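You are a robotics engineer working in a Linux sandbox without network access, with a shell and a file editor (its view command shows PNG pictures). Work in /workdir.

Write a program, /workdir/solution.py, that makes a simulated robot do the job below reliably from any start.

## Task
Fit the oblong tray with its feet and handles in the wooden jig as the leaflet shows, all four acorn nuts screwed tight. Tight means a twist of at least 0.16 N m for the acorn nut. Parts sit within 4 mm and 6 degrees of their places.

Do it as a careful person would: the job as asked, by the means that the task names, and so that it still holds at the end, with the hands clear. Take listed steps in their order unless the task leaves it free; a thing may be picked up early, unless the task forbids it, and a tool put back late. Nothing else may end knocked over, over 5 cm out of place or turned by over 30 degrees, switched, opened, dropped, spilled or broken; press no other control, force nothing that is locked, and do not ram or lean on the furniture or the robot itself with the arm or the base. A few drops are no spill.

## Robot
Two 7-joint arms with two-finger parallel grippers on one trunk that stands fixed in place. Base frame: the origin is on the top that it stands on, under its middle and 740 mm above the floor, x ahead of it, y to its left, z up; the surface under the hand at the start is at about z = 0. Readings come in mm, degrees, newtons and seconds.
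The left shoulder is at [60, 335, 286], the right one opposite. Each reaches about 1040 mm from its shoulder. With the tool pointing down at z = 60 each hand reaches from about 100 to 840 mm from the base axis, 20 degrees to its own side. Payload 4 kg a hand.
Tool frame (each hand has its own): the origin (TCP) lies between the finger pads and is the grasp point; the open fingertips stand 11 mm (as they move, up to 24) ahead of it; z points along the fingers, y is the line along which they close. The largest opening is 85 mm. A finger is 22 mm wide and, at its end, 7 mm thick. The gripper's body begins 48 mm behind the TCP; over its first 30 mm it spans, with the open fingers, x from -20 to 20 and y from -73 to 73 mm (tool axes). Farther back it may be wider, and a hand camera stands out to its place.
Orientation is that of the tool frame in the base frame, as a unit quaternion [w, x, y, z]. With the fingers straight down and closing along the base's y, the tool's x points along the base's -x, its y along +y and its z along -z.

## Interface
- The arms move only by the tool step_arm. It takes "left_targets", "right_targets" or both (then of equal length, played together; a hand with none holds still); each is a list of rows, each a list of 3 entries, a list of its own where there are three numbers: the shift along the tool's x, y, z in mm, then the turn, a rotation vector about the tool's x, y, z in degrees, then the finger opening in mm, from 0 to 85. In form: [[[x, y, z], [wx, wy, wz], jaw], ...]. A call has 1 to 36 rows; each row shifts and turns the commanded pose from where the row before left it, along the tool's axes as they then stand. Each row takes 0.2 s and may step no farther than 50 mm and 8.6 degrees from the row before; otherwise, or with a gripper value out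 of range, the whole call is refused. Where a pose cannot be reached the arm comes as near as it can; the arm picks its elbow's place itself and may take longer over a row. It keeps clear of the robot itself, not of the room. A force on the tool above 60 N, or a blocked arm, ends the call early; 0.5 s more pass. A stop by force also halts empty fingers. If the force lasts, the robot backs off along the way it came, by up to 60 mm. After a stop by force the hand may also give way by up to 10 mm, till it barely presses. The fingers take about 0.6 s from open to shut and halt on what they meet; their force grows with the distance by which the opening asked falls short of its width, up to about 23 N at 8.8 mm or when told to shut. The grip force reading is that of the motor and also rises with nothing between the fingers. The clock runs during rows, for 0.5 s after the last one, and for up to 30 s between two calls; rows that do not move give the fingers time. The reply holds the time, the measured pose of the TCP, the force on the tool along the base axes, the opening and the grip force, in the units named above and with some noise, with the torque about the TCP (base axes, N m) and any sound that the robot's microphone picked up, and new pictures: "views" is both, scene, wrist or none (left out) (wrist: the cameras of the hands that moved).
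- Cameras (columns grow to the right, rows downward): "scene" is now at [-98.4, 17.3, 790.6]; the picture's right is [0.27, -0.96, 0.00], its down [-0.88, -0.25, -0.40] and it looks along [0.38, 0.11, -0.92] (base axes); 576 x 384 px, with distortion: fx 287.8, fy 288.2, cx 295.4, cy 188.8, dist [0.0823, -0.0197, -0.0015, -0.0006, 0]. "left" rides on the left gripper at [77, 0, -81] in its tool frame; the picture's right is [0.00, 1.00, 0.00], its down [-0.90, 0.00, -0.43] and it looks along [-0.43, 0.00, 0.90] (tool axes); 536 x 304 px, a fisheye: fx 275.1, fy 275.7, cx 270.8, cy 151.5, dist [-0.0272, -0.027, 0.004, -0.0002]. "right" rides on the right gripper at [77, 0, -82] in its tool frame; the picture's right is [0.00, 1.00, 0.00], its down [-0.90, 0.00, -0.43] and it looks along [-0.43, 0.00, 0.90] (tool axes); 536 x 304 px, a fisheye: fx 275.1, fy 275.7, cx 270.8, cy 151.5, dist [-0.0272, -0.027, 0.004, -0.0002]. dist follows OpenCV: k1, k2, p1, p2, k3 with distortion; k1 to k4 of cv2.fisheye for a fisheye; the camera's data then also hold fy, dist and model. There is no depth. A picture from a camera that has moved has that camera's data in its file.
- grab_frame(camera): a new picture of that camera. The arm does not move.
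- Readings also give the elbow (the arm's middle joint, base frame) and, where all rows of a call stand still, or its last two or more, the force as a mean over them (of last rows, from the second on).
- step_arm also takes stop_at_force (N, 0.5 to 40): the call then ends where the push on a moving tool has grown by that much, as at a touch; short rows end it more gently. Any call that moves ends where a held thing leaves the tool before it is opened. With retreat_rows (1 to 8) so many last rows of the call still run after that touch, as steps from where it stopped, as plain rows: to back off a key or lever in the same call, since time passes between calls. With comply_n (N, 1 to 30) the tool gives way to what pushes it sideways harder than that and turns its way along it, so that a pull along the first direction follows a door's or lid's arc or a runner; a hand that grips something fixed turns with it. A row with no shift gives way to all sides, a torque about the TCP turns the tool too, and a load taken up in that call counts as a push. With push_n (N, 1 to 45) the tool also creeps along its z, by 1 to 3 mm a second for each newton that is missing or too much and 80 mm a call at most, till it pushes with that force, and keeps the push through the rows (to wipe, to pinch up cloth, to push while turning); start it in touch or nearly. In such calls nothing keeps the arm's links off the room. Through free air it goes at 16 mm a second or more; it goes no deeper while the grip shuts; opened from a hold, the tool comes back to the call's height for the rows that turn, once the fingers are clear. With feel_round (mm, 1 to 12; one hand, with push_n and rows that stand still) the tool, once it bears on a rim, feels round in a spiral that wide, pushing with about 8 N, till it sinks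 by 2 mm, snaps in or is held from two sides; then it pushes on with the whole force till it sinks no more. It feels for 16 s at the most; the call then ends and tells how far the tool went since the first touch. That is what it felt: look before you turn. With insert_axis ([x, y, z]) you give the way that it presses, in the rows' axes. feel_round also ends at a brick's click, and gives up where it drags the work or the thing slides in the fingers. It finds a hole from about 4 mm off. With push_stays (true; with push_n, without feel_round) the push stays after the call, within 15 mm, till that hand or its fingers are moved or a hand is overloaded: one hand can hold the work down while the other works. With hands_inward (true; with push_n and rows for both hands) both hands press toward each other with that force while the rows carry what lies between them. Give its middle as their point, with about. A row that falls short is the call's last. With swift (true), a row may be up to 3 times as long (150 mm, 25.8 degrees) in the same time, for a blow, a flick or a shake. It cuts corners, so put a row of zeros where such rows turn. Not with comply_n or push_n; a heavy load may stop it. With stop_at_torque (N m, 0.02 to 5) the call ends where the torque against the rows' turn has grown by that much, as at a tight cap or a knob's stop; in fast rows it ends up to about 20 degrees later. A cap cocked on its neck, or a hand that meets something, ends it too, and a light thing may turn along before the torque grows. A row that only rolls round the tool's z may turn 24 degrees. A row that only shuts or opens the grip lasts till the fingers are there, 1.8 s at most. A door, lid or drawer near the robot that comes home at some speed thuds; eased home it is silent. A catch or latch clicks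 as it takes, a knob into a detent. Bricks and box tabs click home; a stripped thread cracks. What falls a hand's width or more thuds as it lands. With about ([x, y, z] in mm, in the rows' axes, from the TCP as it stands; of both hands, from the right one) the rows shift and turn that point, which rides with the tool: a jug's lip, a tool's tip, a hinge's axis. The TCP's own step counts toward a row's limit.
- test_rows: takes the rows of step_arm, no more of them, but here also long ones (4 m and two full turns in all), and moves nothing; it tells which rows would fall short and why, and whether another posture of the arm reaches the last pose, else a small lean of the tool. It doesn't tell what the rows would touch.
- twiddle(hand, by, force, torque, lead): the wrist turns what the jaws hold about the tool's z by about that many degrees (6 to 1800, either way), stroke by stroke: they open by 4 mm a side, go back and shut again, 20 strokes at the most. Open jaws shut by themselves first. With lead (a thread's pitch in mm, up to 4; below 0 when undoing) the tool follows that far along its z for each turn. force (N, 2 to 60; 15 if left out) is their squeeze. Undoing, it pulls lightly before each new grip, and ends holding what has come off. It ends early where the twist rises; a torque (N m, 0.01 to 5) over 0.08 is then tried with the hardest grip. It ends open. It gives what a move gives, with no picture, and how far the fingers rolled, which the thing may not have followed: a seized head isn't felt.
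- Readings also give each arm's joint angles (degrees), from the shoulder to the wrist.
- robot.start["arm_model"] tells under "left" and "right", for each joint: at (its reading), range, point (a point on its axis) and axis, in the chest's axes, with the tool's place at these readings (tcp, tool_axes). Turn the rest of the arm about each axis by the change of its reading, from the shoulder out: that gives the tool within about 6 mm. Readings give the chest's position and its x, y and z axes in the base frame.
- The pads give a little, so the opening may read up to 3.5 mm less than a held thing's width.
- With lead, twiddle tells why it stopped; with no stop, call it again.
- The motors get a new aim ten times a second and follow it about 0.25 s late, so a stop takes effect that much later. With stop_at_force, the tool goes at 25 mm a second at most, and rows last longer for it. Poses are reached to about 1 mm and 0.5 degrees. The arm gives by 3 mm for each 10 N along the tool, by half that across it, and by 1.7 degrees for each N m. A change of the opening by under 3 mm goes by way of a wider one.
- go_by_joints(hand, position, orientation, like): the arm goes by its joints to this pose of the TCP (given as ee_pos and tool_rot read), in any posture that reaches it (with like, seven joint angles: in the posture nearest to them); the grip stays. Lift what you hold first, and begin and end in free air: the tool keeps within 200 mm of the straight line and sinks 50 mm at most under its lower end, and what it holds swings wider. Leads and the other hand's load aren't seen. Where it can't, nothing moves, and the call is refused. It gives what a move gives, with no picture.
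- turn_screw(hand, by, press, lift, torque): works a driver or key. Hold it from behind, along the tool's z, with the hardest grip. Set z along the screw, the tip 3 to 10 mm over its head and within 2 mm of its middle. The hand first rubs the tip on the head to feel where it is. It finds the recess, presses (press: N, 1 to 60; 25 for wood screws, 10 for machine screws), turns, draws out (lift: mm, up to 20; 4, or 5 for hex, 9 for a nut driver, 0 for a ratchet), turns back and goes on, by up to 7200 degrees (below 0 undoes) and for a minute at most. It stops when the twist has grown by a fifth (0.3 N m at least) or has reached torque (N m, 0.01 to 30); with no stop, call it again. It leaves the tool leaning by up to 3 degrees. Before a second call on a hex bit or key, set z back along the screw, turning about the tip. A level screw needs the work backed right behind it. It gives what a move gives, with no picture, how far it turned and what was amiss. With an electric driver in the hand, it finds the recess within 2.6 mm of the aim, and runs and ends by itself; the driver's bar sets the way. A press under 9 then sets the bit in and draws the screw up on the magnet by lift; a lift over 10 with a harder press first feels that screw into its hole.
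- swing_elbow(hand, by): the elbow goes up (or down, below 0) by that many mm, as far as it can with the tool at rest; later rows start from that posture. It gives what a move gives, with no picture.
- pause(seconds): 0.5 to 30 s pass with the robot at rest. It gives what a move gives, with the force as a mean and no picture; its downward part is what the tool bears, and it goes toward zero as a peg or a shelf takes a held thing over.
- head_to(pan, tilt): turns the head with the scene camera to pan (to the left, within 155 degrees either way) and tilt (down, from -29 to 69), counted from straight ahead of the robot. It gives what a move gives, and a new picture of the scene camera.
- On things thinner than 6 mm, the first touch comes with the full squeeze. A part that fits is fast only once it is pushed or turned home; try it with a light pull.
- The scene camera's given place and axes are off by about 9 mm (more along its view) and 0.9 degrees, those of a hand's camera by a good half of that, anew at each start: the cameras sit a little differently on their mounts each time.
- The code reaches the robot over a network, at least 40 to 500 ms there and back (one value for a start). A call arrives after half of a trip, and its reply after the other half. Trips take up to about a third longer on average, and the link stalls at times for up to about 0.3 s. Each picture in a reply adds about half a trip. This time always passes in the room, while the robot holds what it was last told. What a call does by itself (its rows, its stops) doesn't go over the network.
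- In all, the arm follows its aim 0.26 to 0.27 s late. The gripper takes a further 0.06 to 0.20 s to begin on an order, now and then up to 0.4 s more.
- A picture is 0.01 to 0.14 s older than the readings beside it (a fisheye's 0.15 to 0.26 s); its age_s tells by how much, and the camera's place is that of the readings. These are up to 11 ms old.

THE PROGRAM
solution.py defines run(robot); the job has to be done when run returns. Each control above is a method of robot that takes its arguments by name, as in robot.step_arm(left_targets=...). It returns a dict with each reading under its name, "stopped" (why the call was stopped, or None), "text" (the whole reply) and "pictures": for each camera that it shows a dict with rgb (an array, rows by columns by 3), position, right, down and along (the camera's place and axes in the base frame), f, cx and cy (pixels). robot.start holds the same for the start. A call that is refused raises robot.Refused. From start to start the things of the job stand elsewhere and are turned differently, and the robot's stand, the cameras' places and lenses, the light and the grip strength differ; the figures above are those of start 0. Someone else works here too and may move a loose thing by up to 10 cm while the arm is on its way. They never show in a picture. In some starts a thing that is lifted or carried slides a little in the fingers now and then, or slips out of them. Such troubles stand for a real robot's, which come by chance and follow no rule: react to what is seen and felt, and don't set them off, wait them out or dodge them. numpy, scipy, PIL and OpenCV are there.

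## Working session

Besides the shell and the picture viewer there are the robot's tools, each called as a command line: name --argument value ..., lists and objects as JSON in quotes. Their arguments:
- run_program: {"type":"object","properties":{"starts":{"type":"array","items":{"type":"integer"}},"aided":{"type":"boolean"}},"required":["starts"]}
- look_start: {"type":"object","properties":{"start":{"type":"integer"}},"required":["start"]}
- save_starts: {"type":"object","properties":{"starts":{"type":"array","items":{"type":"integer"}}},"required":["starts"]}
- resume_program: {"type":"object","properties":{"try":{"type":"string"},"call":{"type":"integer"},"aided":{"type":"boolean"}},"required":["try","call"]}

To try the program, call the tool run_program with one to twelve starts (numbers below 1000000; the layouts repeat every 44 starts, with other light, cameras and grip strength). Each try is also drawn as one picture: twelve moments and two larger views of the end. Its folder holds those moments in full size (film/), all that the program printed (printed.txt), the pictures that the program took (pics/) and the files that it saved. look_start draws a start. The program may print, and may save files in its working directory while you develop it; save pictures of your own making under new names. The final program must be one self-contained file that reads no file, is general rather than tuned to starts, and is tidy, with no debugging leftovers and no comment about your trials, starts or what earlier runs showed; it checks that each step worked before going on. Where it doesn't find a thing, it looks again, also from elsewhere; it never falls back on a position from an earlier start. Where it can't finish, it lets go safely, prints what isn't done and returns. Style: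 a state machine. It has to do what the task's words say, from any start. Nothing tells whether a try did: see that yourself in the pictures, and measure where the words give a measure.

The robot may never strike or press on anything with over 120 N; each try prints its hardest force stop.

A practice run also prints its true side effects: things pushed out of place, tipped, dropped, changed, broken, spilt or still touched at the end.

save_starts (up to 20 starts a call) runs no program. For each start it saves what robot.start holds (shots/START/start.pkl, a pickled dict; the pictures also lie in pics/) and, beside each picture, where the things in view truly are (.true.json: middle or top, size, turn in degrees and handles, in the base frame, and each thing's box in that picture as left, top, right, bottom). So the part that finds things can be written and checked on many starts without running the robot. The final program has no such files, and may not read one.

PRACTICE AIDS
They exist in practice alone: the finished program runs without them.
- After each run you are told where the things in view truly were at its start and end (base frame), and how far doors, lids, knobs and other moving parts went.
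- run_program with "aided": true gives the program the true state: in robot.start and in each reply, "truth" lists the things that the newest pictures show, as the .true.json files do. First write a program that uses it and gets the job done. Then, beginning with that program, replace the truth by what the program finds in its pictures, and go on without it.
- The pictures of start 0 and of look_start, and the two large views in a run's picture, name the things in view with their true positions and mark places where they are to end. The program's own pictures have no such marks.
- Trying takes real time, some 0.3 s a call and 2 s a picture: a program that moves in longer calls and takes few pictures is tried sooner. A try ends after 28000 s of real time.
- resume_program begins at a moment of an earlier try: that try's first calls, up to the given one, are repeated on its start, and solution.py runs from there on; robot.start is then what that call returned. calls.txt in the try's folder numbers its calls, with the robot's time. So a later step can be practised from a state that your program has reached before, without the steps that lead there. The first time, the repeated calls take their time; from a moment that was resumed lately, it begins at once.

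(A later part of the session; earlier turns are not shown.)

```bash
cd /workdir; cat src/j_grasp.py src/k_spot.py src/l_motion.py
```

```text
# ---------------------------------------------------------------- ways to hold the parts

TIP = 24.2      # how far the nearly closed fingertips stand ahead of the TCP
PAD = 11.0      # half a pad's width
HOVER = 60.0    # how far back the hand stops to look before it grips
FIRST_TURN = 48.0       # given to a nut before the fingers first let go of it
STROKE_OPENING = 31


def pinch(frame, pitch, across, back):
    """The tool pose, closing along the frame's y, that has the frame's origin between its pads, `back` from the tips."""
    return frame @ turn(y=pitch) @ DOWN @ shift(-across, 0, back - TIP)


def pinch_down_to(frame, pitch, depth):
    """A pinch whose lowest corner lies `depth` under the frame's origin."""
    sin, cos = np.sin(np.radians(pitch)), np.cos(np.radians(pitch))
    return pinch(frame, pitch, -5 * sin, (depth - (PAD - 5 * abs(sin)) * abs(sin)) / cos)


@dataclass
class Holds:
    """The ways to hold a part: tool poses in its frame, and how poor each is."""
    tools: np.ndarray
    costs: np.ndarray
    width: float        # what the opening reads with the part held
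    opening: float      # before the grip
    release: float      # after it


@lru_cache(maxsize=None)
def holds_of(kind, lying):
    pitches = (0, 10, -10, 20, -20, 30, -30, 40, -40, 50, -50)
    if lying:
        height, across, back, sizes = {'foot': (22, 3.5, 6.5, (22.5, 42, 40)), 'nut': (17, 3.5, 6.5, (23.5, 42, 40)),
                                       'handle': (31, 7, 4, (47, 66, 64))}[kind]
        ways = [(pinch(upright(0, 0, height, yaw), pitch, across * np.sign(pitch), back), abs(abs(pitch) - 45) / 15)
                for yaw in (0, 180) for pitch in (35, -35, 45, -45, 55, -55)]
    elif kind == 'tray':
        sizes = (3.5, 14, 14)
        ways = [(pinch_down_to(turn(z=side) @ shift(x, -87.7, 6.3) @ turn(x=33) @ upright(0, 0, 11, yaw), pitch, 11),
                 (pitch / 25) ** 2 + (x / 16) ** 2)
                for side in (0, 180) for yaw in (0, 180) for x in (0, 12, -12, 24, -24) for pitch in pitches]
    elif kind == 'handle':
        sizes = (12, 36, 26)
        ways = [(pinch(upright(0, 0, 44.5, yaw), pitch, 0, TIP - 2), (pitch / 35) ** 2)
                for yaw in (90, 270) for pitch in pitches + (60, -60)]
    else:
        height, depth, sizes = {'foot': (22, 13, (22.5, 38, 36)), 'nut': (13, 10, (23.5, 38, 32))}[kind]
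        ways = [(pinch_down_to(upright(0, 0, height, yaw), pitch, depth), (pitch / 25) ** 2)
                for yaw in range(0, 360, 15) for pitch in pitches]
    return Holds(*map(np.array, zip(*ways)), *sizes)


def is_lying(part):
    return tilt_of(part.pose) > 45


def stops_round(tools, back, up):
    """For each tool pose: itself, drawn back along the fingers, and lifted."""
    return np.stack([tools, tools @ shift(z=-back / 2), tools @ shift(z=-back), shift(z=up) @ tools], 1)


def turned_about(pivot, angle):
    """A turn about the upright through a pose, clockwise as seen from above."""
    return shift(*place(pivot)) @ turn(z=-angle) @ shift(*-place(pivot))


def equivalents(kind, pose):
    return np.array([pose @ turn(z=yaw) for yaw in range(0, 360, SYMMETRY[kind])])


@dataclass
class Transfer:
    """A way for one arm to take a part to a goal."""
    cost: float
    skew: float         # the share of the cost that is due to a poor hold
    side: str
    grasp: np.ndarray   # the tool's pose in the part's frame
    goal: np.ndarray


def place_costs(space, places, release, twist_about=None):
    stops = stops_round(places, 40, 25)
    if twist_about is not None:
        stops = np.concatenate([stops] + [turned_about(twist_about, share * FIRST_TURN) @ stops[:, :1] for share in (0.5, 1)], 1)
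    return space.cost(stops, hand_balls(release))


def transfers(space, part, goals, tool, twist):
    """The best ways for the space's arm, with its tool at `tool`, to take the part to a goal and maybe twist it there."""
    holds = holds_of(part.kind, is_lying(part))
    picks = part.pose @ holds.tools
    costs = holds.costs + swing(picks, tool) + space.cost(stops_round(picks, HOVER, 15), hand_balls(holds.opening))
    order, found = np.argsort(costs)[:np.count_nonzero(np.isfinite(costs))], []
    for batch in (order[first:first + 24] for first in range(0, len(order), 24)):
        places = (goals[:, None] @ holds.tools[batch]).reshape(-1, 4, 4)
        extra = place_costs(space, places, holds.release, goals[0] if twist else None)
        extra += swing(places @ np.tile(np.linalg.inv(picks[batch]), (len(goals), 1, 1)), np.eye(4)) / 2
        found += [Transfer(total.min(), holds.costs[index], space.side, holds.tools[index], goals[total.argmin()])
                  for index, total in zip(batch, (costs[batch] + extra.reshape(len(goals), -1)).T) if np.isfinite(total.min())]
        if len(found) >= 30:
            break
    return sorted(found, key=lambda transfer: transfer.cost)


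def strokes(space, nut, tool):
    """Ways to turn a nut beside its handle, the best first: cost, the tool's pose before a stroke, and the stroke's angle."""
    found = []
    outward = stance_of(space.side, nut @ DOWN)[0]
    for lean, across, (first, last) in itertools.product((0, 3, 6), (90, 270), ((-48, 48), (-48, 0), (0, 48), (-24, 24))):
        leaning = turn(z=outward) @ turn(y=-lean) @ turn(z=yaw_of(nut) - outward + across)
        start = shift(*carry(nut, (0, 0, 13))) @ leaning @ DOWN @ shift(z=-16) @ turn(z=first)
        along = np.array([start @ turn(z=angle) for angle in range(0, last - first + 1, 12)])
        stops = np.concatenate([along, along[[0, -1]] @ shift(z=-40)])
        cost = space.cost(stops[None], hand_balls(STROKE_OPENING))[0] + lean + 96 / (last - first) + swing(along[:1], tool)[0]
        found.append((cost, start, last - first))
    return sorted((stroke for stroke in found if np.isfinite(stroke[0])), key=lambda stroke: stroke[0])


# ---------------------------------------------------------------- spotting the small parts

def resting(kind, lying, yaw):
    """A part's pose on a level surface, with its middle over the origin."""
    slope, height = {'foot': (90, 11.4), 'nut': (88.5, 11.5), 'handle': (95.5, 10.2)}[kind] if lying else (0, 0)
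    pose = upright(0, 0, height, yaw) @ turn(y=slope)
    return shift(*carry(pose, middle(kind)) * (-1, -1, 0)) @ pose


RESTS = [(kind, [resting(kind, lying, yaw) for yaw in yaws]) for kind, lying, yaws in (
    ('nut', False, (0,)), ('foot', False, (0, 30, 60)), ('handle', False, range(0, 180, 10)),
    ('nut', True, range(0, 360, 45)), ('foot', True, range(0, 360, 24)), ('handle', True, range(0, 360, 12)))]


def outline_pixels(lens, kind, pose):
    pixels = lens.project(carry(pose, np.vstack(SHAPES[kind])))
    return np.split(pixels, np.cumsum([len(piece) for piece in SHAPES[kind]])[:-1])


def paint(pieces, size):
    image = np.zeros(size, np.uint8)
    for pixels in pieces:
        cv2.fillConvexPoly(image, cv2.convexHull(np.round(pixels * 8).astype(np.int32)), 1, shift=3)
    return image


def evidence_of(view, bench):
    """For each pixel: 1 where it shows a loose part, -1 where it doesn't, 0 where the view can't tell."""
    lens, size = view.lens, view.clear.shape
    rays = lens.rays(np.stack(np.meshgrid(np.arange(1, size[1], 3), np.arange(1, size[0], 3)), -1))

    def hits(z):
        return place(lens.pose) + rays * ((z - lens.pose[2, 3]) / np.minimum(rays[..., 2:], -1e-3))

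    def grown(mask):
        return cv2.resize(cv2.dilate(mask.astype(np.uint8), np.ones((3, 3))), size[::-1], interpolation=cv2.INTER_NEAREST) > 0

    blind = (plan_value(bench.top, hits(10)) < 8) | behind_leaflet(bench.leaflet, place(lens.pose), hits(0))
    fixture = np.any([np.all(np.abs(carry(inverse(bench.jig), hits(z))[..., :2]) < JIG_HALF, -1) for z in (0, JIG_TOP)]
                     + [tray_radius(tray.pose, hits(tray.pose[2, 3] + z)) < reach
                        for tray in bench.parts('tray') for z, reach in ((0, 0.93), (23, 1.03))], 0)
    plain = 2 * np.maximum(view.contrast('part'), view.likeness('speck') * (not lens.fisheye)) - 1
    strict = np.maximum(2 * view.likeness('bare brass') - 1, view.likeness('glare') - 1)
    evidence = np.where(grown(fixture), strict, plain) * (view.clear & ~grown(blind))
    for slot in bench.slots:
        if slot.filled and slot.kind != 'tray' and (slot.kind != 'foot' or not bench.slots[4].filled):
            evidence *= 1 - cv2.dilate(paint(outline_pixels(lens, slot.kind, slot.pose), size), np.ones((7, 7)))
    return evidence.astype(np.float32)


def agreement(evidence, lens, kind, pose):
    """How much evidence a part's silhouette covers, and what share of it can be seen."""
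    covered = evidence[paint(outline_pixels(lens, kind, pose), evidence.shape) > 0]
    area = max(len(covered), 1)
    return covered.sum() - 0.1 * np.count_nonzero(covered == 0), covered.sum() / area, np.count_nonzero(covered) / area


def guesses(view, bench, evidence, blob):
    """For each kind and way of resting, the pose whose silhouette covers most of a blob's evidence."""
    lens = view.lens
    rows, columns = np.nonzero(blob)
    centre = vec(columns.mean(), rows.mean())
    zoom = 0.7 / view.sharpness(lens.on_level(centre, 15))
    corner = vec(columns.min(), rows.min()) - 100 / zoom
    size = (vec(np.ptp(columns), np.ptp(rows)) * zoom + 200).astype(int)
    own = np.where(cv2.dilate(blob.astype(np.uint8), np.ones((5, 5))) > 0, evidence, np.minimum(evidence, 0))
    patch = cv2.warpAffine(own, np.c_[np.eye(2), -corner] * zoom, tuple(size)) - 0.08
    levels = {0.0, JIG_TOP, *(tray.pose[2, 3] + TRAY_FLOOR for tray in bench.parts('tray'))}
    for (kind, poses), level in itertools.product(RESTS, levels):
        height = level + carry(poses[0], middle(kind))[2]
        spot = lens.on_level(centre, height)
        if level not in bench.level(spot + box((-12, 12), (-12, 12), (0,))):
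            continue
        found = []
        for pose in poses:
            pieces = [pixels * zoom for pixels in outline_pixels(lens, kind, shift(*spot[:2], level) @ pose)]
            low, high = np.vstack(pieces).min(0), np.vstack(pieces).max(0)
            template = paint([pixels - low for pixels in pieces], np.minimum(high - low + 2, size)[::-1].astype(int))
            _, gain, _, where = cv2.minMaxLoc(cv2.matchTemplate(patch, template.astype(np.float32), cv2.TM_CCORR))
            found.append((gain, centre + corner + (where - low) / zoom, pose))
        gain, pixel, pose = max(found, key=lambda guess: guess[0])
        yield gain, kind, shift(*lens.on_level(pixel, height)[:2], level) @ pose


@dataclass
class Sighting:
    kind: str
    pose: np.ndarray
    quality: float      # from about 0.2 for a glimpse to over 1 for a close look


def identify(view, bench, evidence, blob):
    """The part that explains most of a blob, or None."""
    options = sorted(guesses(view, bench, evidence, blob), key=lambda guess: -guess[0])
    best, most = None, 0
    for gain, kind, pose in options[:3]:
        if gain > max(40, 0.7 * options[0][0]):
            sharpness = view.sharpness(place(pose))
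            found = fit(kind, pose, [view], FLAT * (1, 1, 1, 1, 1, 3), (2 + 3 * sharpness, 3, 2, 1.5))
            gain, purity, seen = agreement(evidence, view.lens, kind, found.pose)
            gain *= (1 + 0.3 * found.match) * (1 if tilt_of(pose) < 45 else 0.92)
            rests = abs(bench.level(carry(found.pose, middle(kind))) - np.min(carry(pose, SHAPES[kind][0])[:, 2])) < 5
            if gain > most and rests and purity > 0.4 * seen and found.match > 0.4:
                best, most = Sighting(kind, found.pose, sharpness * found.match * min(seen, found.seen)), gain
    return best


def spot(view, bench, evidence, wanted):
    """The parts that the view shows at points for which wanted(point) holds."""
    evidence, sightings = evidence.copy(), []
    open_blobs = cv2.morphologyEx((evidence > 0).astype(np.uint8), cv2.MORPH_CLOSE, np.ones((3, 3)))
    for _ in range(30):
        count, labels, statistics, centres = cv2.connectedComponentsWithStats(open_blobs)
        points = view.lens.on_level(centres[1:], 15) if count > 1 else []
        areas = [area / view.sharpness(point) ** 2 * wanted(point) for area, point in zip(statistics[1:, 4], points)]
        if max(areas, default=0) < 110:
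            break
        blob = labels == 1 + np.argmax(areas)
        sighting = identify(view, bench, evidence, blob)
        if sighting:
            sightings.append(sighting)
            explained = cv2.dilate(paint(outline_pixels(view.lens, sighting.kind, sighting.pose), blob.shape), np.ones((3, 3)))
            evidence[explained > 0] = 0
            blob = explained > 0 if np.any(blob & (explained > 0)) else blob
        open_blobs[blob] = 0
        if sighting and view.lens.fisheye:
            open_blobs = cv2.morphologyEx(open_blobs, cv2.MORPH_OPEN, np.ones((2, 2)))
    return sightings


def notice(view, bench, wanted):
    """Brings the bench's loose small parts up to date with a view."""
    evidence = evidence_of(view, bench)
    for part in [part for part in bench.loose if part.kind != 'tray' and wanted(place(part.pose))]:
        _, purity, seen = agreement(evidence, view.lens, part.kind, part.pose)
        pixel = view.lens.project(carry(part.pose, middle(part.kind)))
        if seen > 0.6 and purity < -0.5 * seen and np.all((pixel > 8) & (pixel < vec(*evidence.shape[::-1]) - 8)):
            bench.loose.remove(part)
    for sighting in spot(view, bench, evidence, wanted):
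        rivals = [part for part in bench.loose if part.kind != 'tray' and overlap(part, sighting)]
        if all(sighting.quality > min(0.7, part.quality) for part in rivals):
            kept = min(rivals, key=lambda part: apart(part.pose, sighting.pose), default=Thing(sighting.kind, sighting.pose))
            kept.kind, kept.pose, kept.quality = sighting.kind, sighting.pose, sighting.quality
            bench.loose = [part for part in bench.loose if part not in rivals] + [kept]


def overlap(one, other):
    """Whether two sightings claim the same room."""
    centres = [carry_balls(part.pose, part_balls(part.kind))[:, :2] for part in (one, other)]
    return cdist(*centres).min() < 9


# ---------------------------------------------------------------- getting about the bench

class Motion:
    """Moves the arms about the bench without touching anything; an idle arm waits at its resting place."""

    def __init__(self, rig, bench):
        self.rig, self.bench = rig, bench
        self.looks = []     # the side, target and eye of each visit

    def space(self, arm, without=(), as_it_is=False):
        other = self.rig.other(arm)
        if as_it_is or other.load:
            balls = [carry_balls(other.tool, other.tool_balls()), other.links()]
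        else:
            balls = [carry_balls(other.home, hand_balls(OPEN)),
                     link_balls(other.side, posture(other.side, other.home)[1], wrist_of(other.home))]
        return Space(arm.side, self.bench.blocks(without), np.vstack([TRUNK, *balls]))

    def travel(self, arm, end, jaw=None):
        jaw = arm.jaw if jaw is None else jaw
        tray = arm.load is not None and arm.load.kind == 'tray'
        balls = arm.tool_balls(max(jaw, arm.width))
        arm.raise_elbow()
        for route in itertools.islice(self.space(arm, as_it_is=True).routes(arm.aim, end, balls, level=tray), 4):
            way = [*sweep(arm.side, route, 0.5 if tray else 1)[1:-1], end]
            if arm.manages(way):
                stop = arm.play(way, [jaw] * len(way))
                if stop:
                    raise Mishap(f'the {arm.side} arm was stopped on its way: {stop}')
                return
        raise NoWay(f'the {arm.side} arm finds no way to {place(end).round()}')

    def rest(self, arm):
        if not arm.resting and not arm.load:
            try:
                self.travel(arm, arm.home)
            except NoWay:
                arm.unwind()

    def go(self, arm, end, jaw=None):
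        self.rest(self.rig.other(arm))
        self.travel(arm, end, jaw)

    def visit(self, target, distances=(230, 290, 360), arms=None, yaws=range(0, 360, 30)):
        """A view of the target from a free hand's camera, from another side than before where that can be had."""
        options = []
        for arm in arms or [arm for arm in self.rig.arms if not arm.load]:
            tools, costs = viewpoints(target, distances, yaws)
            eyes, balls = (tools @ CAMERA)[:, :3, 3], arm.tool_balls(max(arm.jaw, arm.width))
            costs += self.space(arm).cost(tools[:, None], balls + (0, 0, 0, 8)) + swing(tools, arm.aim) + 0.4 * arm.resting
            for side, before, eye in self.looks[-24:]:
                if side == arm.side and np.linalg.norm(before - target) < 40:
                    costs += 1.5 * ramp(np.linalg.norm(eyes - eye, axis=1), 160, 0)
            options += [(cost, arm, tool, eye) for cost, tool, eye in zip(costs, tools, eyes)
                        if np.isfinite(cost) and not behind_leaflet(self.bench.leaflet, eye, target)
                        and np.min(carry_balls(tool, balls) @ (0, 0, 1, -1)) > CLUTTER]
        for _, arm, tool, eye in sorted(options, key=lambda option: option[0])[:12]:
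            try:
                self.go(arm, tool)
            except NoWay:
                continue
            self.looks.append((arm.side, target, eye))
            return self.rig.look(arm.side)
        raise NoWay(f'no hand can look at {target.round()}')

    def rehearse(self, arm, part, transfer):
        """Whether the arm can get through a whole transfer."""
        self.rest(self.rig.other(arm))
        holds = holds_of(part.kind, is_lying(part))
        pick, put = part.pose @ transfer.grasp, transfer.goal @ transfer.grasp
        loaded = np.vstack([hand_balls(round(holds.width)), carry_balls(inverse(transfer.grasp), part_balls(part.kind))])
        there = next(self.space(arm).routes(arm.aim, pick @ shift(z=-HOVER), hand_balls(holds.opening)), None)
        onward = next(self.space(arm, [part]).routes(shift(z=12) @ pick, shift(z=25) @ put, loaded, part.kind == 'tray'), None)
        return bool(there and onward) and arm.manages([*sweep(arm.side, there, 4)[1:], pick,
                                                       *sweep(arm.side, onward, 4)[1:], put])

    def plan(self, part, goals, twist=False, most_skew=np.inf):
        """A transfer of the part to one of the goals that has been rehearsed, or None."""
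        options = [(arm, [transfer for transfer in transfers(self.space(arm, [part]), part, goals, arm.aim, twist)
                          if transfer.skew <= most_skew]) for arm in self.rig.arms]
        for arm, ways in sorted(options, key=lambda option: option[1][0].cost + 0.4 * option[0].resting if option[1] else 0):
            failed = []
            for transfer in ways:
                if len(failed) < 10 and all(gap(transfer.grasp, grasp)[1] > 17 for grasp in failed):
                    if self.rehearse(arm, part, transfer):
                        return transfer
                    failed.append(transfer.grasp)
        return None

    def free_places(self, kind, near, without=()):
        """Poses on clear table, within easy reach of both arms if there are any such, for setting a part down."""
        points = FLOOR_PLAN[::4, ::4].reshape(-1, 2)
        reach = np.array([np.linalg.norm(points - shoulder[:2], axis=1) for shoulder in SHOULDER.values()])
        scores = np.abs(reach - 500).max(0) + 0.2 * np.linalg.norm(points - near[:2], axis=1)
        inside = (plan_value(self.bench.top, points) > (170 if kind == 'tray' else 90)) & (points[:, 0] > 180)
        points = points[inside][np.argsort(scores[inside])][:400]
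        space = self.space(self.rig.arms[0], without)
        things = space.frames[:, 2, 3] > 0
        radius = {'tray': 185, 'handle': 100}.get(kind, 65)
        clear = space.to_blocks(np.c_[points, np.full(len(points), 15), np.full(len(points), radius)], things).min(1) > 0
        clear &= tray_radius(self.bench.jig, np.c_[points, 0 * points[:, 0]]) > 1 + radius / 150
        chosen = []
        for point in points[clear]:
            if len(chosen) < 4 and all(np.linalg.norm(point - other) > 70 for other in chosen):
                chosen.append(point)
        return np.array([upright(*point, 0, yaw) for point in chosen for yaw in range(0, 360, 45)]).reshape(-1, 4, 4)
```

```bash
cd /workdir; cat src/m_job.py
```

```text
# ---------------------------------------------------------------- the job

HEAD_POSES = ((0, 62), (-35, 58), (35, 58), (0, 45), (-75, 60), (75, 60))
WELL_SEEN = 0.55
CATCH = {'foot': 7.0, 'tray': 15.5, 'handle': 12.5, 'nut': 2.5}     # how high over its seat a part can catch
PLAY = {'foot': 2.0, 'tray': 3.5, 'handle': 2.5, 'nut': 1.3}        # how high over its seat it still counts as in
THREAD = 6.3        # the depth that a nut is screwed down by, at 1 mm a turn
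TIGHT = 0.18        # N m
MOST_TRIES = 7


@dataclass
class Task:
    """A part on its way to a slot or, with no slot, to a free place on the table."""
    part: Thing
    slot: Slot = None
    transfer: Transfer = None
    arm: Arm = None
    misses: int = 0


class Job:
    """The state machine: each state is a method that returns the next one, or None at the end."""

    def __init__(self, robot):
        self.rig = Rig(robot)
        self.bench = self.motion = self.task = self.scene = self.hunt = None
        self.stage = 'foot'
        self.mishaps = 0

    def run(self):
        state = self.survey
        for _ in range(900):
            try:
                state = state()
            except Mishap as mishap:
                print(f'{mishap}')
                self.mishaps += 1
                state = self.recover if self.mishaps < 45 else None
            if state is None:
                break
        self.finish()

    # ---- getting to know the bench

    def survey(self):
        """Finds the table, the jig, the leaflet and the wall with the head camera."""
        for arm in self.rig.arms:
            arm.unwind()
        for pan, tilt in HEAD_POSES:
            self.rig.call('head_to', pan=pan, tilt=tilt)
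            self.scene = self.rig.look('scene')
            top = find_table(self.scene)
            jig = search(self.scene, 'jig', (top > 70) & cells_near(vec(450, 0), 550))
            leaflet = jig and jig.match > 0.4 and self.find_leaflet(top, jig.pose)
            if leaflet:
                self.bench = Bench(top, jig.pose, leaflet.pose, find_wall(self.scene, jig.pose, leaflet.pose), doubt=25)
                self.motion = Motion(self.rig, self.bench)
                return self.measure_jig
        raise Mishap('the jig and the leaflet are not to be seen')

    def find_leaflet(self, top, jig):
        return search(self.scene, 'leaflet', (top > 40) & cells_near(place(jig), 600) & ~cells_near(place(jig), 170))

    def measure_jig(self):
        """Looks at both ends of the jig from all round, which gives its place and how each camera sits."""
        bench, views = self.bench, []
        for arm in self.rig.arms:
            for number, spin in enumerate((45, 135, 225, 315)):
                for end in (STUD_X, -STUD_X)[::(-1) ** number]:
                    target = carry(bench.jig, (end, 0, JIG_TOP))
                    yaw = stance_of(arm.side, shift(*target) @ DOWN)[0] + OUTWARD[arm.side] * spin
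                    with suppress(NoWay):
                        views.append(self.motion.visit(target, (235, 290), [arm], (yaw, yaw - 25, yaw + 25)))
        nearer = search(views[0], 'jig', cells_near(place(bench.jig), 80)) if views else None
        bench.jig, matches = calibrate(nearer.pose if nearer else bench.jig, views + [self.scene])
        for name in SIDES:
            if sum(match > 0.6 for view, match in zip(views, matches) if view.camera is self.rig.cameras[name]) < 3:
                raise Mishap(f'the {name} camera has not got the measure of the jig')
        bench.top, bench.slots, bench.doubt = find_table(self.scene), slots_of(bench.jig), 0
        leaflet = self.find_leaflet(bench.top, bench.jig)
        bench.leaflet = fit('leaflet', leaflet.pose if leaflet else bench.leaflet, views, FLAT, (22, 14, 8, 5, 3, 2)).pose
        bench.wall = find_wall(self.scene, bench.jig, bench.leaflet)
        self.overlook(self.scene)
        for view in views:
            self.notice(view)
        return self.choose

    def overlook(self, view):
        """Takes hints of where the tray and the small parts are from the head camera."""
        bench = self.bench
        if not any(tray.kind == 'tray' and getattr(tray, 'quality', 1) >= WELL_SEEN for tray in bench.parts()):
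            hidden = behind_leaflet(bench.leaflet, place(view.lens.pose), np.dstack([FLOOR_PLAN, 0 * bench.top]))
            tray = search(view, 'tray', (bench.top > 70) & ~hidden)
            if tray:
                bench.loose = [part for part in bench.loose if part.kind != 'tray'] + [Thing('tray', tray.pose)]
        notice(view, bench, lambda point: True)

    def notice(self, view, near=None):
        notice(view, self.bench, lambda point: view.sharpness(point) > 0.65 if near is None
               else np.linalg.norm(point[:2] - near[:2]) < 150)

    def places_to_look(self, kind):
        """Goes on looking for a kind of part, with a pause after each look: first at the hints, then everywhere."""
        for pan, tilt in (None, None), *HEAD_POSES[:3]:
            if pan is not None:
                for arm in self.rig.arms:
                    self.motion.rest(arm)
                self.rig.call('head_to', pan=pan, tilt=tilt)
                self.overlook(self.rig.look('scene'))
                yield
            for _ in range(12):
                hints = [part for part in self.bench.loose if part.quality < WELL_SEEN and (kind == 'tray') == (part.kind == 'tray')]
                if hints:
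                    self.follow(max(hints, key=lambda hint: (hint.kind == kind, hint.quality)))
                    yield
        points = FLOOR_PLAN[::24, ::24].reshape(-1, 2)
        reach = np.min([np.linalg.norm(points - shoulder[:2], axis=1) for shoulder in SHOULDER.values()], 0)
        points = points[(plan_value(self.bench.top, points) > 0) & (reach < 850)]
        for point in sorted(points, key=lambda point: np.linalg.norm(point - place(self.bench.jig)[:2])):
            with suppress(NoWay):
                self.notice(self.motion.visit(vec(*point, 0), (300, 360)))
                yield

    def follow(self, hint):
        """Looks at a part that has only been glimpsed, and forgets it if that doesn't bear it out."""
        with suppress(NoWay):
            for _ in range(2):
                if hint.kind == 'tray':
                    self.measure_tray(hint)
                elif hint in self.bench.loose and hint.quality < WELL_SEEN:
                    self.notice(self.motion.visit(carry(hint.pose, middle(hint.kind))))
                if hint.quality >= WELL_SEEN:
                    return
        if hint in self.bench.loose:
            self.bench.loose.remove(hint)

    def measure_tray(self, tray):
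        """The loose tray's pose, from one view if it lies flat on the table and from two if it doesn't."""
        target = carry(tray.pose, middle('tray'))
        views = [self.motion.visit(target, (290, 350, 420))]
        found = search(views[0], 'tray', cells_near(target, 170))
        if not found or found.match < 0.6 or apart(found.pose, self.bench.jig) < 220:
            views.append(self.motion.visit(target, (290, 350, 420)))
            starts = [tray.pose] + ([shift(z=z) @ found.pose for z in (0, 50)] if found else [])
            found = max((fit('tray', start, views, (20, 20, 20, 6, 6, 6), (24, 16, 10, 6, 4, 3, 2, 1.5)) for start in starts),
                        key=lambda found: found.match)
        if found.match > 0.45:
            tray.pose, tray.quality = found.pose, 1.0

    def find(self):
        """Looks for a part of the kind that is needed next."""
        self.hunt = self.hunt or self.places_to_look(self.stage)
        for _ in self.hunt:
            if any(part.quality >= WELL_SEEN and part.tries < MOST_TRIES for part in self.bench.loose if part.kind == self.stage):
                return self.choose
        print(f'no {self.stage} within reach is to be found')
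        return None

    # ---- deciding what comes next

    def choose(self):
        """Picks the next slot in the leaflet's order and a part for it."""
        bench = self.bench
        slot = next((slot for slot in bench.slots if not slot.done), None)
        if (slot and slot.kind) != self.stage:
            return self.inspect
        if not slot or slot.tries >= MOST_TRIES:
            return None
        if slot.filled:
            self.task = Task(None, slot)
            return self.screw
        for part in self.in_the_way() if slot.kind == 'tray' else []:
            if self.take_on(part, None):
                return self.approach
        parts = [part for part in bench.loose if part.kind == slot.kind and part.quality >= WELL_SEEN and part.tries < MOST_TRIES]
        parts.sort(key=lambda part: apart(part.pose, slot.pose) + 150 * part.tries - 1000 * part.set_aside)
        for goal in (slot, None):
            for part in parts:
                if self.take_on(part, goal):
                    return self.approach
        for part in parts:
            part.tries += 2
        return self.find

    def in_the_way(self):
        """The small parts that the tray would hit or cover once it is in the jig."""
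        return [part for part in self.bench.loose if part.kind != 'tray' and part.quality >= WELL_SEEN and part.tries < 3
                and not part.set_aside and np.min(tray_radius(self.bench.jig, carry(part.pose, (
                    [(0, -20, 0), (0, 20, 0)] if part.kind == 'handle' else [middle(part.kind)])))) < 1.42]

    def take_on(self, part, slot):
        """Plans a part's way to a slot, or with no slot to a free place; returns whether there is one."""
        if slot:
            if part.kind != 'tray' and (is_lying(part) or part.pose[2, 3] > 5):
                return False
            goals = equivalents(part.kind, slot.pose @ shift(z=THREAD * (part.kind == 'nut')))
            transfer = self.motion.plan(part, goals, part.kind == 'nut', np.inf if part.set_aside or part.kind == 'tray' else 1)
        else:
            goals = self.motion.free_places(part.kind, place(part.pose), [part])
            transfer = self.motion.plan(part, goals) if len(goals) else None
        if transfer:
            self.task = Task(part, slot, transfer, self.rig.arms[SIDES.index(transfer.side)])
        return bool(transfer)

    # ---- picking up

    def approach(self):
        """Brings the open hand near the part and looks whether it is where it was thought to be."""
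        task, part = self.task, self.task.part
        kind, lying, before = part.kind, is_lying(part), part.pose
        self.hunt = None
        part.tries += 1
        hover = part.pose @ task.transfer.grasp @ shift(z=-HOVER)
        self.motion.go(task.arm, hover, holds_of(kind, lying).opening)
        view = self.rig.look(task.arm.side)
        if kind == 'tray':
            found = fit('tray', part.pose, [view], (6, 6, 0, 0, 0, 2), (12, 8, 5, 3, 2, 1.5), axes=part.pose)
            part.pose, part.quality = (found.pose, 1.0) if found.match > 0.4 else (part.pose, 0.0)
        else:
            part.quality = min(part.quality, WELL_SEEN - 0.1)
            self.notice(view, place(part.pose))
        if part not in self.bench.loose or part.quality < WELL_SEEN or (part.kind, is_lying(part)) != (kind, lying):
            return self.choose
        part.pose = min(equivalents(kind, part.pose) if not lying else [part.pose], key=lambda pose: gap(pose, before)[1])
        distance, angle = gap(part.pose, before)
        return self.grasp if distance < 5 and angle < 8 else self.choose

    def grasp(self):
        """Closes the fingers on the part, notes how it sits in them, and lifts it."""
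        arm, part = self.task.arm, self.task.part
        holds = holds_of(part.kind, is_lying(part))
        tool = part.pose @ self.task.transfer.grasp
        arm.move(tool @ shift(z=-42))
        arm.move(tool @ shift(z=-12), 4, stop_at_force=4)
        arm.glide(tool, 2, stop_at_force=4)
        if gap(arm.tool, tool)[0] > 3.5:
            raise Mishap(f'the fingers have met something beside the {part.kind}')
        arm.grip(0)
        if not max(1.2, holds.width - 3) < arm.width < holds.width + 3.5:
            raise Mishap(f'the fingers have missed the {part.kind}')
        pose = part.pose
        if part.kind != 'tray':
            found = fit(part.kind, pose, [self.rig.look(arm.side)], (3, 3, 0, 0, 0, 6), (7, 4, 3, 2, 1.5))
            pose = found.pose if found.match > 0.45 else pose
        arm.load = Load(part.kind, inverse(arm.tool) @ pose, arm.width)
        self.bench.loose.remove(part)
        arm.move(shift(z=12) @ arm.aim, 4)
        return self.carry

    # ---- putting in

    def carry(self):
        """Takes the part to just over its goal, and makes sure of how it sits in the fingers there."""
        task, arm = self.task, self.task.arm
        kind, goal = arm.load.kind, task.transfer.goal
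        above = shift(z=CATCH[kind] + 16 if task.slot else 25) @ goal
        self.motion.go(arm, above @ inverse(arm.load.pose))
        if kind == 'tray' and task.slot:
            return self.line_up_tray
        if kind != 'tray' and self.has_slid(arm) and task.slot:
            raise Mishap(f'the {kind} has slid in the fingers')
        return self.seat if task.slot else self.set_down

    def has_slid(self, arm):
        """Looks at the part in the fingers, and takes up its new pose if it has moved in them."""
        view = self.rig.look(arm.side)
        before = arm.tool @ arm.load.pose
        level = upright(0, 0, 0, yaw_of(arm.tool @ turn(z=90)) - 90)
        found = fit(arm.load.kind, before, [view], (3, 0.5, 3, 1, 5, 3), (12, 8, 5, 3, 2, 1.5), axes=level)
        corners = np.vstack(SHAPES[arm.load.kind])
        moved = np.linalg.norm(view.lens.project(carry(found.pose, corners)) - view.lens.project(carry(before, corners)), axis=1)
        slid = found.match > 0.5 and moved.mean() > 3.5
        if slid:
            arm.load.pose = inverse(arm.tool) @ found.pose
        return slid

    def line_up_tray(self):
        """Measures the tray's holes with the free hand's camera and brings them over the studs."""
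        arm, goal = self.task.arm, self.task.transfer.goal
        viewer, view = self.rig.other(arm), None
        for height in (32, 24, 20, 20, 20, 20):
            view = self.rig.look(viewer.side) if view else self.motion.visit(carry(goal, (0, 0, 32)), (240, 290, 340))
            outline = fit('tray', arm.tool @ arm.load.pose, [view], (6, 6, 6, 4, 4, 3), (16, 10, 6, 4, 3, 2, 1.5), axes=goal)
            holes = fit('holes', outline.pose, [view], (2, 2, 1.5, 0.6, 0.6, 1), (4, 3, 2, 1.5, 1.5), axes=goal)
            if holes.match * holes.seen < 0.4:
                view = None
                continue
            change = gap(holes.pose, arm.tool @ arm.load.pose)
            arm.load.pose = inverse(arm.tool) @ holes.pose
            arm.move(shift(z=height) @ goal @ inverse(arm.load.pose), 4)
            if height < 30 and change[0] < 1.2 and change[1] < 0.8:
                return self.seat
        raise Mishap("the tray's holes can't be lined up")

    def seat(self):
        """Lowers the part into its slot, feeling round where it catches."""
        task, arm = self.task, self.task.arm
        kind, goal = arm.load.kind, task.transfer.goal
        tool = goal @ inverse(arm.load.pose)

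        def lower():
            height = (arm.tool @ arm.load.pose)[2, 3] - goal[2, 3]
            arm.glide(shift(z=-height - 3) @ arm.aim, 0.7, stop_at_force=2.5)
            return (arm.tool @ arm.load.pose)[2, 3] - goal[2, 3]

        for height in (9, 5.5, 3) if kind != 'tray' else (3,):
            arm.move(shift(z=CATCH[kind] + height) @ tool, 3)
        height = lower()
        for radius in (1.2, 2.2):
            if PLAY[kind] < height < CATCH[kind] + 3:
                self.feel_round(arm, shift(z=height) @ goal, radius)
                height = lower()
        if -2.2 < height <= PLAY[kind]:
            return self.release
        task.slot.tries += 1
        task.misses += 1
        arm.move(shift(z=CATCH[kind] + 16 - height) @ arm.aim, 2)
        if task.misses > 1:
            raise Mishap(f'the {task.slot.name} does not go in')
        return self.carry

    def feel_round(self, arm, centre, radius):
        """Presses the held part down lightly and moves it round in a widening spiral, with a little waggle."""
        waggle = 2.5 if arm.load.kind == 'foot' else 0.4
        poses = [shift(*radius * min(1, n / 16) * vec(np.cos(n * np.pi / 4), np.sin(n * np.pi / 4)))
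                 @ centre @ turn(z=waggle * np.sin(n * np.pi / 6)) @ inverse(arm.load.pose) for n in range(1, 25)]
        arm.play(poses + [centre @ inverse(arm.load.pose)] * 3, push_n=3, insert_axis=(-arm.aim[2, :3]).round(4).tolist())

    def let_go(self, arm, opening):
        arm.grip(opening)
        arm.load = None
        arm.move(arm.aim @ shift(z=-40), 6)

    def release(self):
        """Lets go of a part that is in, and looks whether it stays there."""
        arm, slot = self.task.arm, self.task.slot
        if slot.kind == 'nut':
            pivot = arm.tool @ arm.load.pose
            arm.play([shift(z=-angle / 360) @ turned_about(pivot, angle) @ arm.aim for angle in np.linspace(0, FIRST_TURN, 7)[1:]])
        self.let_go(arm, holds_of(slot.kind, False).release)
        slot.filled = self.confirm(slot, self.rig.look(arm.side))
        if not slot.filled:
            slot.tries += 1
            self.bench.loose.append(Thing(slot.kind, self.task.transfer.goal))
            raise Mishap(f'the {slot.name} has not stayed in its place')
        return self.choose

    def set_down(self):
        """Stands the part on the table, to be picked up afresh."""
        arm, part, goal = self.task.arm, self.task.part, self.task.transfer.goal
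        tool = goal @ inverse(arm.load.pose)
        arm.move(shift(z=16) @ tool, 5)
        arm.glide(shift(z=-12) @ tool, 1.2, stop_at_force=2.5)
        part.pose, part.set_aside = upright(*place(arm.tool @ arm.load.pose)[:2], 0, yaw_of(goal)), True
        part.quality = WELL_SEEN if part.kind != 'tray' else 0.0
        self.bench.loose.append(part)
        self.let_go(arm, max(holds_of(part.kind, False).release, arm.width + 12))
        return self.choose

    # ---- checking

    def shows(self, view, slot):
        """Whether the view shows the part in its slot."""
        poses = [slot.pose] + [slot.pose @ shift(z=THREAD)] * (slot.kind == 'nut' and not slot.tight)
        for pose in poses:
            found = fit(slot.kind, pose, [view], (2, 2, 0, 0, 0, 2), (5, 3, 2, 1.5))
            distance, angle = gap(found.pose, pose)
            if found.match > 0.45 and found.seen > 0.3 and distance < 2.8 and angle < 5:
                return True
        return False

    def confirm(self, slot, view):
        """Whether the part is in its slot, by that view or by up to two more from other sides."""
        target, distances = carry(slot.pose, middle(slot.kind)), (290, 350) if slot.kind == 'tray' else (200, 250, 300)
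        with suppress(NoWay):
            return self.shows(view, slot) or any(self.shows(self.motion.visit(target, distances), slot) for _ in range(2))
        return False

    def inspect(self):
        """Looks over the step that has just been done, before the next one covers it."""
        view = self.motion.visit(carry(self.bench.jig, (0, 0, 40)), (270, 320, 380))
        for slot in self.bench.slots:
            if slot.kind == self.stage and slot.filled and slot.kind != 'tray' and not self.confirm(slot, view):
                slot.filled = slot.tight = False
                slot.tries += 1
                self.bench.loose.append(Thing(slot.kind, slot.pose))
                raise Mishap(f'the {slot.name} is no longer in its place')
        self.notice(view)
        self.stage, self.hunt = next((slot.kind for slot in self.bench.slots if not slot.done), None), None
        return self.choose

    # ---- screwing

    def screw(self):
        """Runs a nut down its stud in short strokes beside the handle, and tightens it."""
        slot = self.task.slot
        slot.tries += 1
        options = [(cost + 0.6 * arm.resting, arm, start, angle) for arm in self.rig.arms
                   for cost, start, angle in strokes(self.motion.space(arm, [slot]), slot.pose, arm.aim)]
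        for _, arm, start, angle in sorted(options, key=lambda option: option[0])[:8]:
            with suppress(NoWay):
                self.motion.go(arm, start @ shift(z=-40), STROKE_OPENING + 3)
                if arm.manages([start, start @ turn(z=angle / 2), start @ turn(z=angle)]):
                    break
        else:
            raise Mishap(f'no hand can turn the {slot.name}')
        self.task.arm = arm
        arm.move(start @ shift(z=-26), 6)
        arm.move(start @ shift(z=-12), 3, stop_at_force=4)
        arm.move(start, 2, stop_at_force=4)
        self.run_down(arm, start, angle)
        slot.tight = self.tighten(arm, start)
        self.let_go(arm, STROKE_OPENING)
        if not slot.tight:
            raise Mishap(f'the {slot.name} is not tight yet')
        return self.choose

    def run_down(self, arm, start, angle):
        """Turns the nut until it resists."""
        end = start @ shift(z=angle / 360) @ turn(z=angle)
        for _ in range(int(1.6 * THREAD * 360 / angle / 3)):
            poses, jaws = [], []
            for before in (arm.aim, end, end):
                back, onward = line(before, start, 20, 23.9), line(start, end, 20, 23.9)
                poses += [before, *back, start, *onward]
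                jaws += [STROKE_OPENING] * (1 + len(back)) + [0] * (1 + len(onward))
            stop = arm.play(poses, jaws, stop_at_torque=0.12)
            if abs(arm.width - holds_of('nut', False).width) > 3 and arm.jaw == 0 and not stop:
                self.task.slot.filled = False
                raise Mishap(f'the {self.task.slot.name} has come off its stud')
            if stop:
                return
        raise Mishap(f'the {self.task.slot.name} does not get any tighter')

    def tighten(self, arm, start):
        """Twists the nut with the full grip until the fingers slide round it; returns whether the twist was enough."""
        twists = []
        for _ in range(6):
            arm.grip(STROKE_OPENING)
            arm.play(line(arm.aim, start, 20, 23.9))
            self.rig.call('pause', seconds=0.5)
            idle = np.dot(arm.read('wrist_torque'), start[:3, 2])
            arm.grip(0)
            arm.play(line(start, start @ turn(z=40), 20, 5))
            twists.append(idle - np.dot(arm.read('wrist_torque'), start[:3, 2]))
            if len(twists) > 1 and min(twists[-2:]) > TIGHT:
                return True
        return False

    # ---- when something has gone wrong

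    def recover(self):
        """Frees the hands: a part that is still held is set down, one that has fallen is looked for."""
        if not self.bench or not self.bench.slots:
            return self.survey
        self.hunt = None
        for arm in self.rig.arms:
            if arm.load and not arm.holding:
                pose = arm.tool @ arm.load.pose
                self.bench.loose.append(Thing(arm.load.kind, upright(*place(pose)[:2], self.bench.level(place(pose)), yaw_of(pose))))
                arm.load = None
            if not arm.load and arm.tool[2, 3] < 110:
                arm.grip(max(arm.jaw, min(OPEN, arm.width + 11)))
                arm.glide(arm.aim @ shift(z=-40), 5)
        arm = next((arm for arm in self.rig.arms if arm.load), None)
        if not arm:
            return self.choose
        goals = self.motion.free_places(arm.load.kind, place(arm.tool))
        if not len(goals):
            return None
        tools = goals @ inverse(arm.load.pose)
        costs = place_costs(self.motion.space(arm), tools, round(arm.width + 12)) + swing(tools, arm.aim)
        self.task.misses += 1
        goal = goals[np.argsort(costs)[max(0, self.task.misses - 3) % len(goals)]]
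        self.task.slot, self.task.transfer.goal = None, goal
        return self.carry

    def finish(self):
        """Lets go of anything still held, takes the hands clear and tells what isn't done."""
        for arm in self.rig.arms:
            with suppress(Mishap):
                if arm.load:
                    arm.glide(shift(z=-arm.aim[2, 3]) @ arm.aim, 3, stop_at_force=3)
                    self.let_go(arm, min(OPEN, arm.width + 12))
            with suppress(Mishap):
                if self.motion:
                    self.motion.rest(arm)
        undone = [slot.name for slot in self.bench.slots if not slot.done] if self.bench and self.bench.slots else ['everything']
        print('not done: ' + ', '.join(undone) if undone else 'the tray is fitted and its four nuts are tight')


def run(robot):
    Job(robot).run()
```

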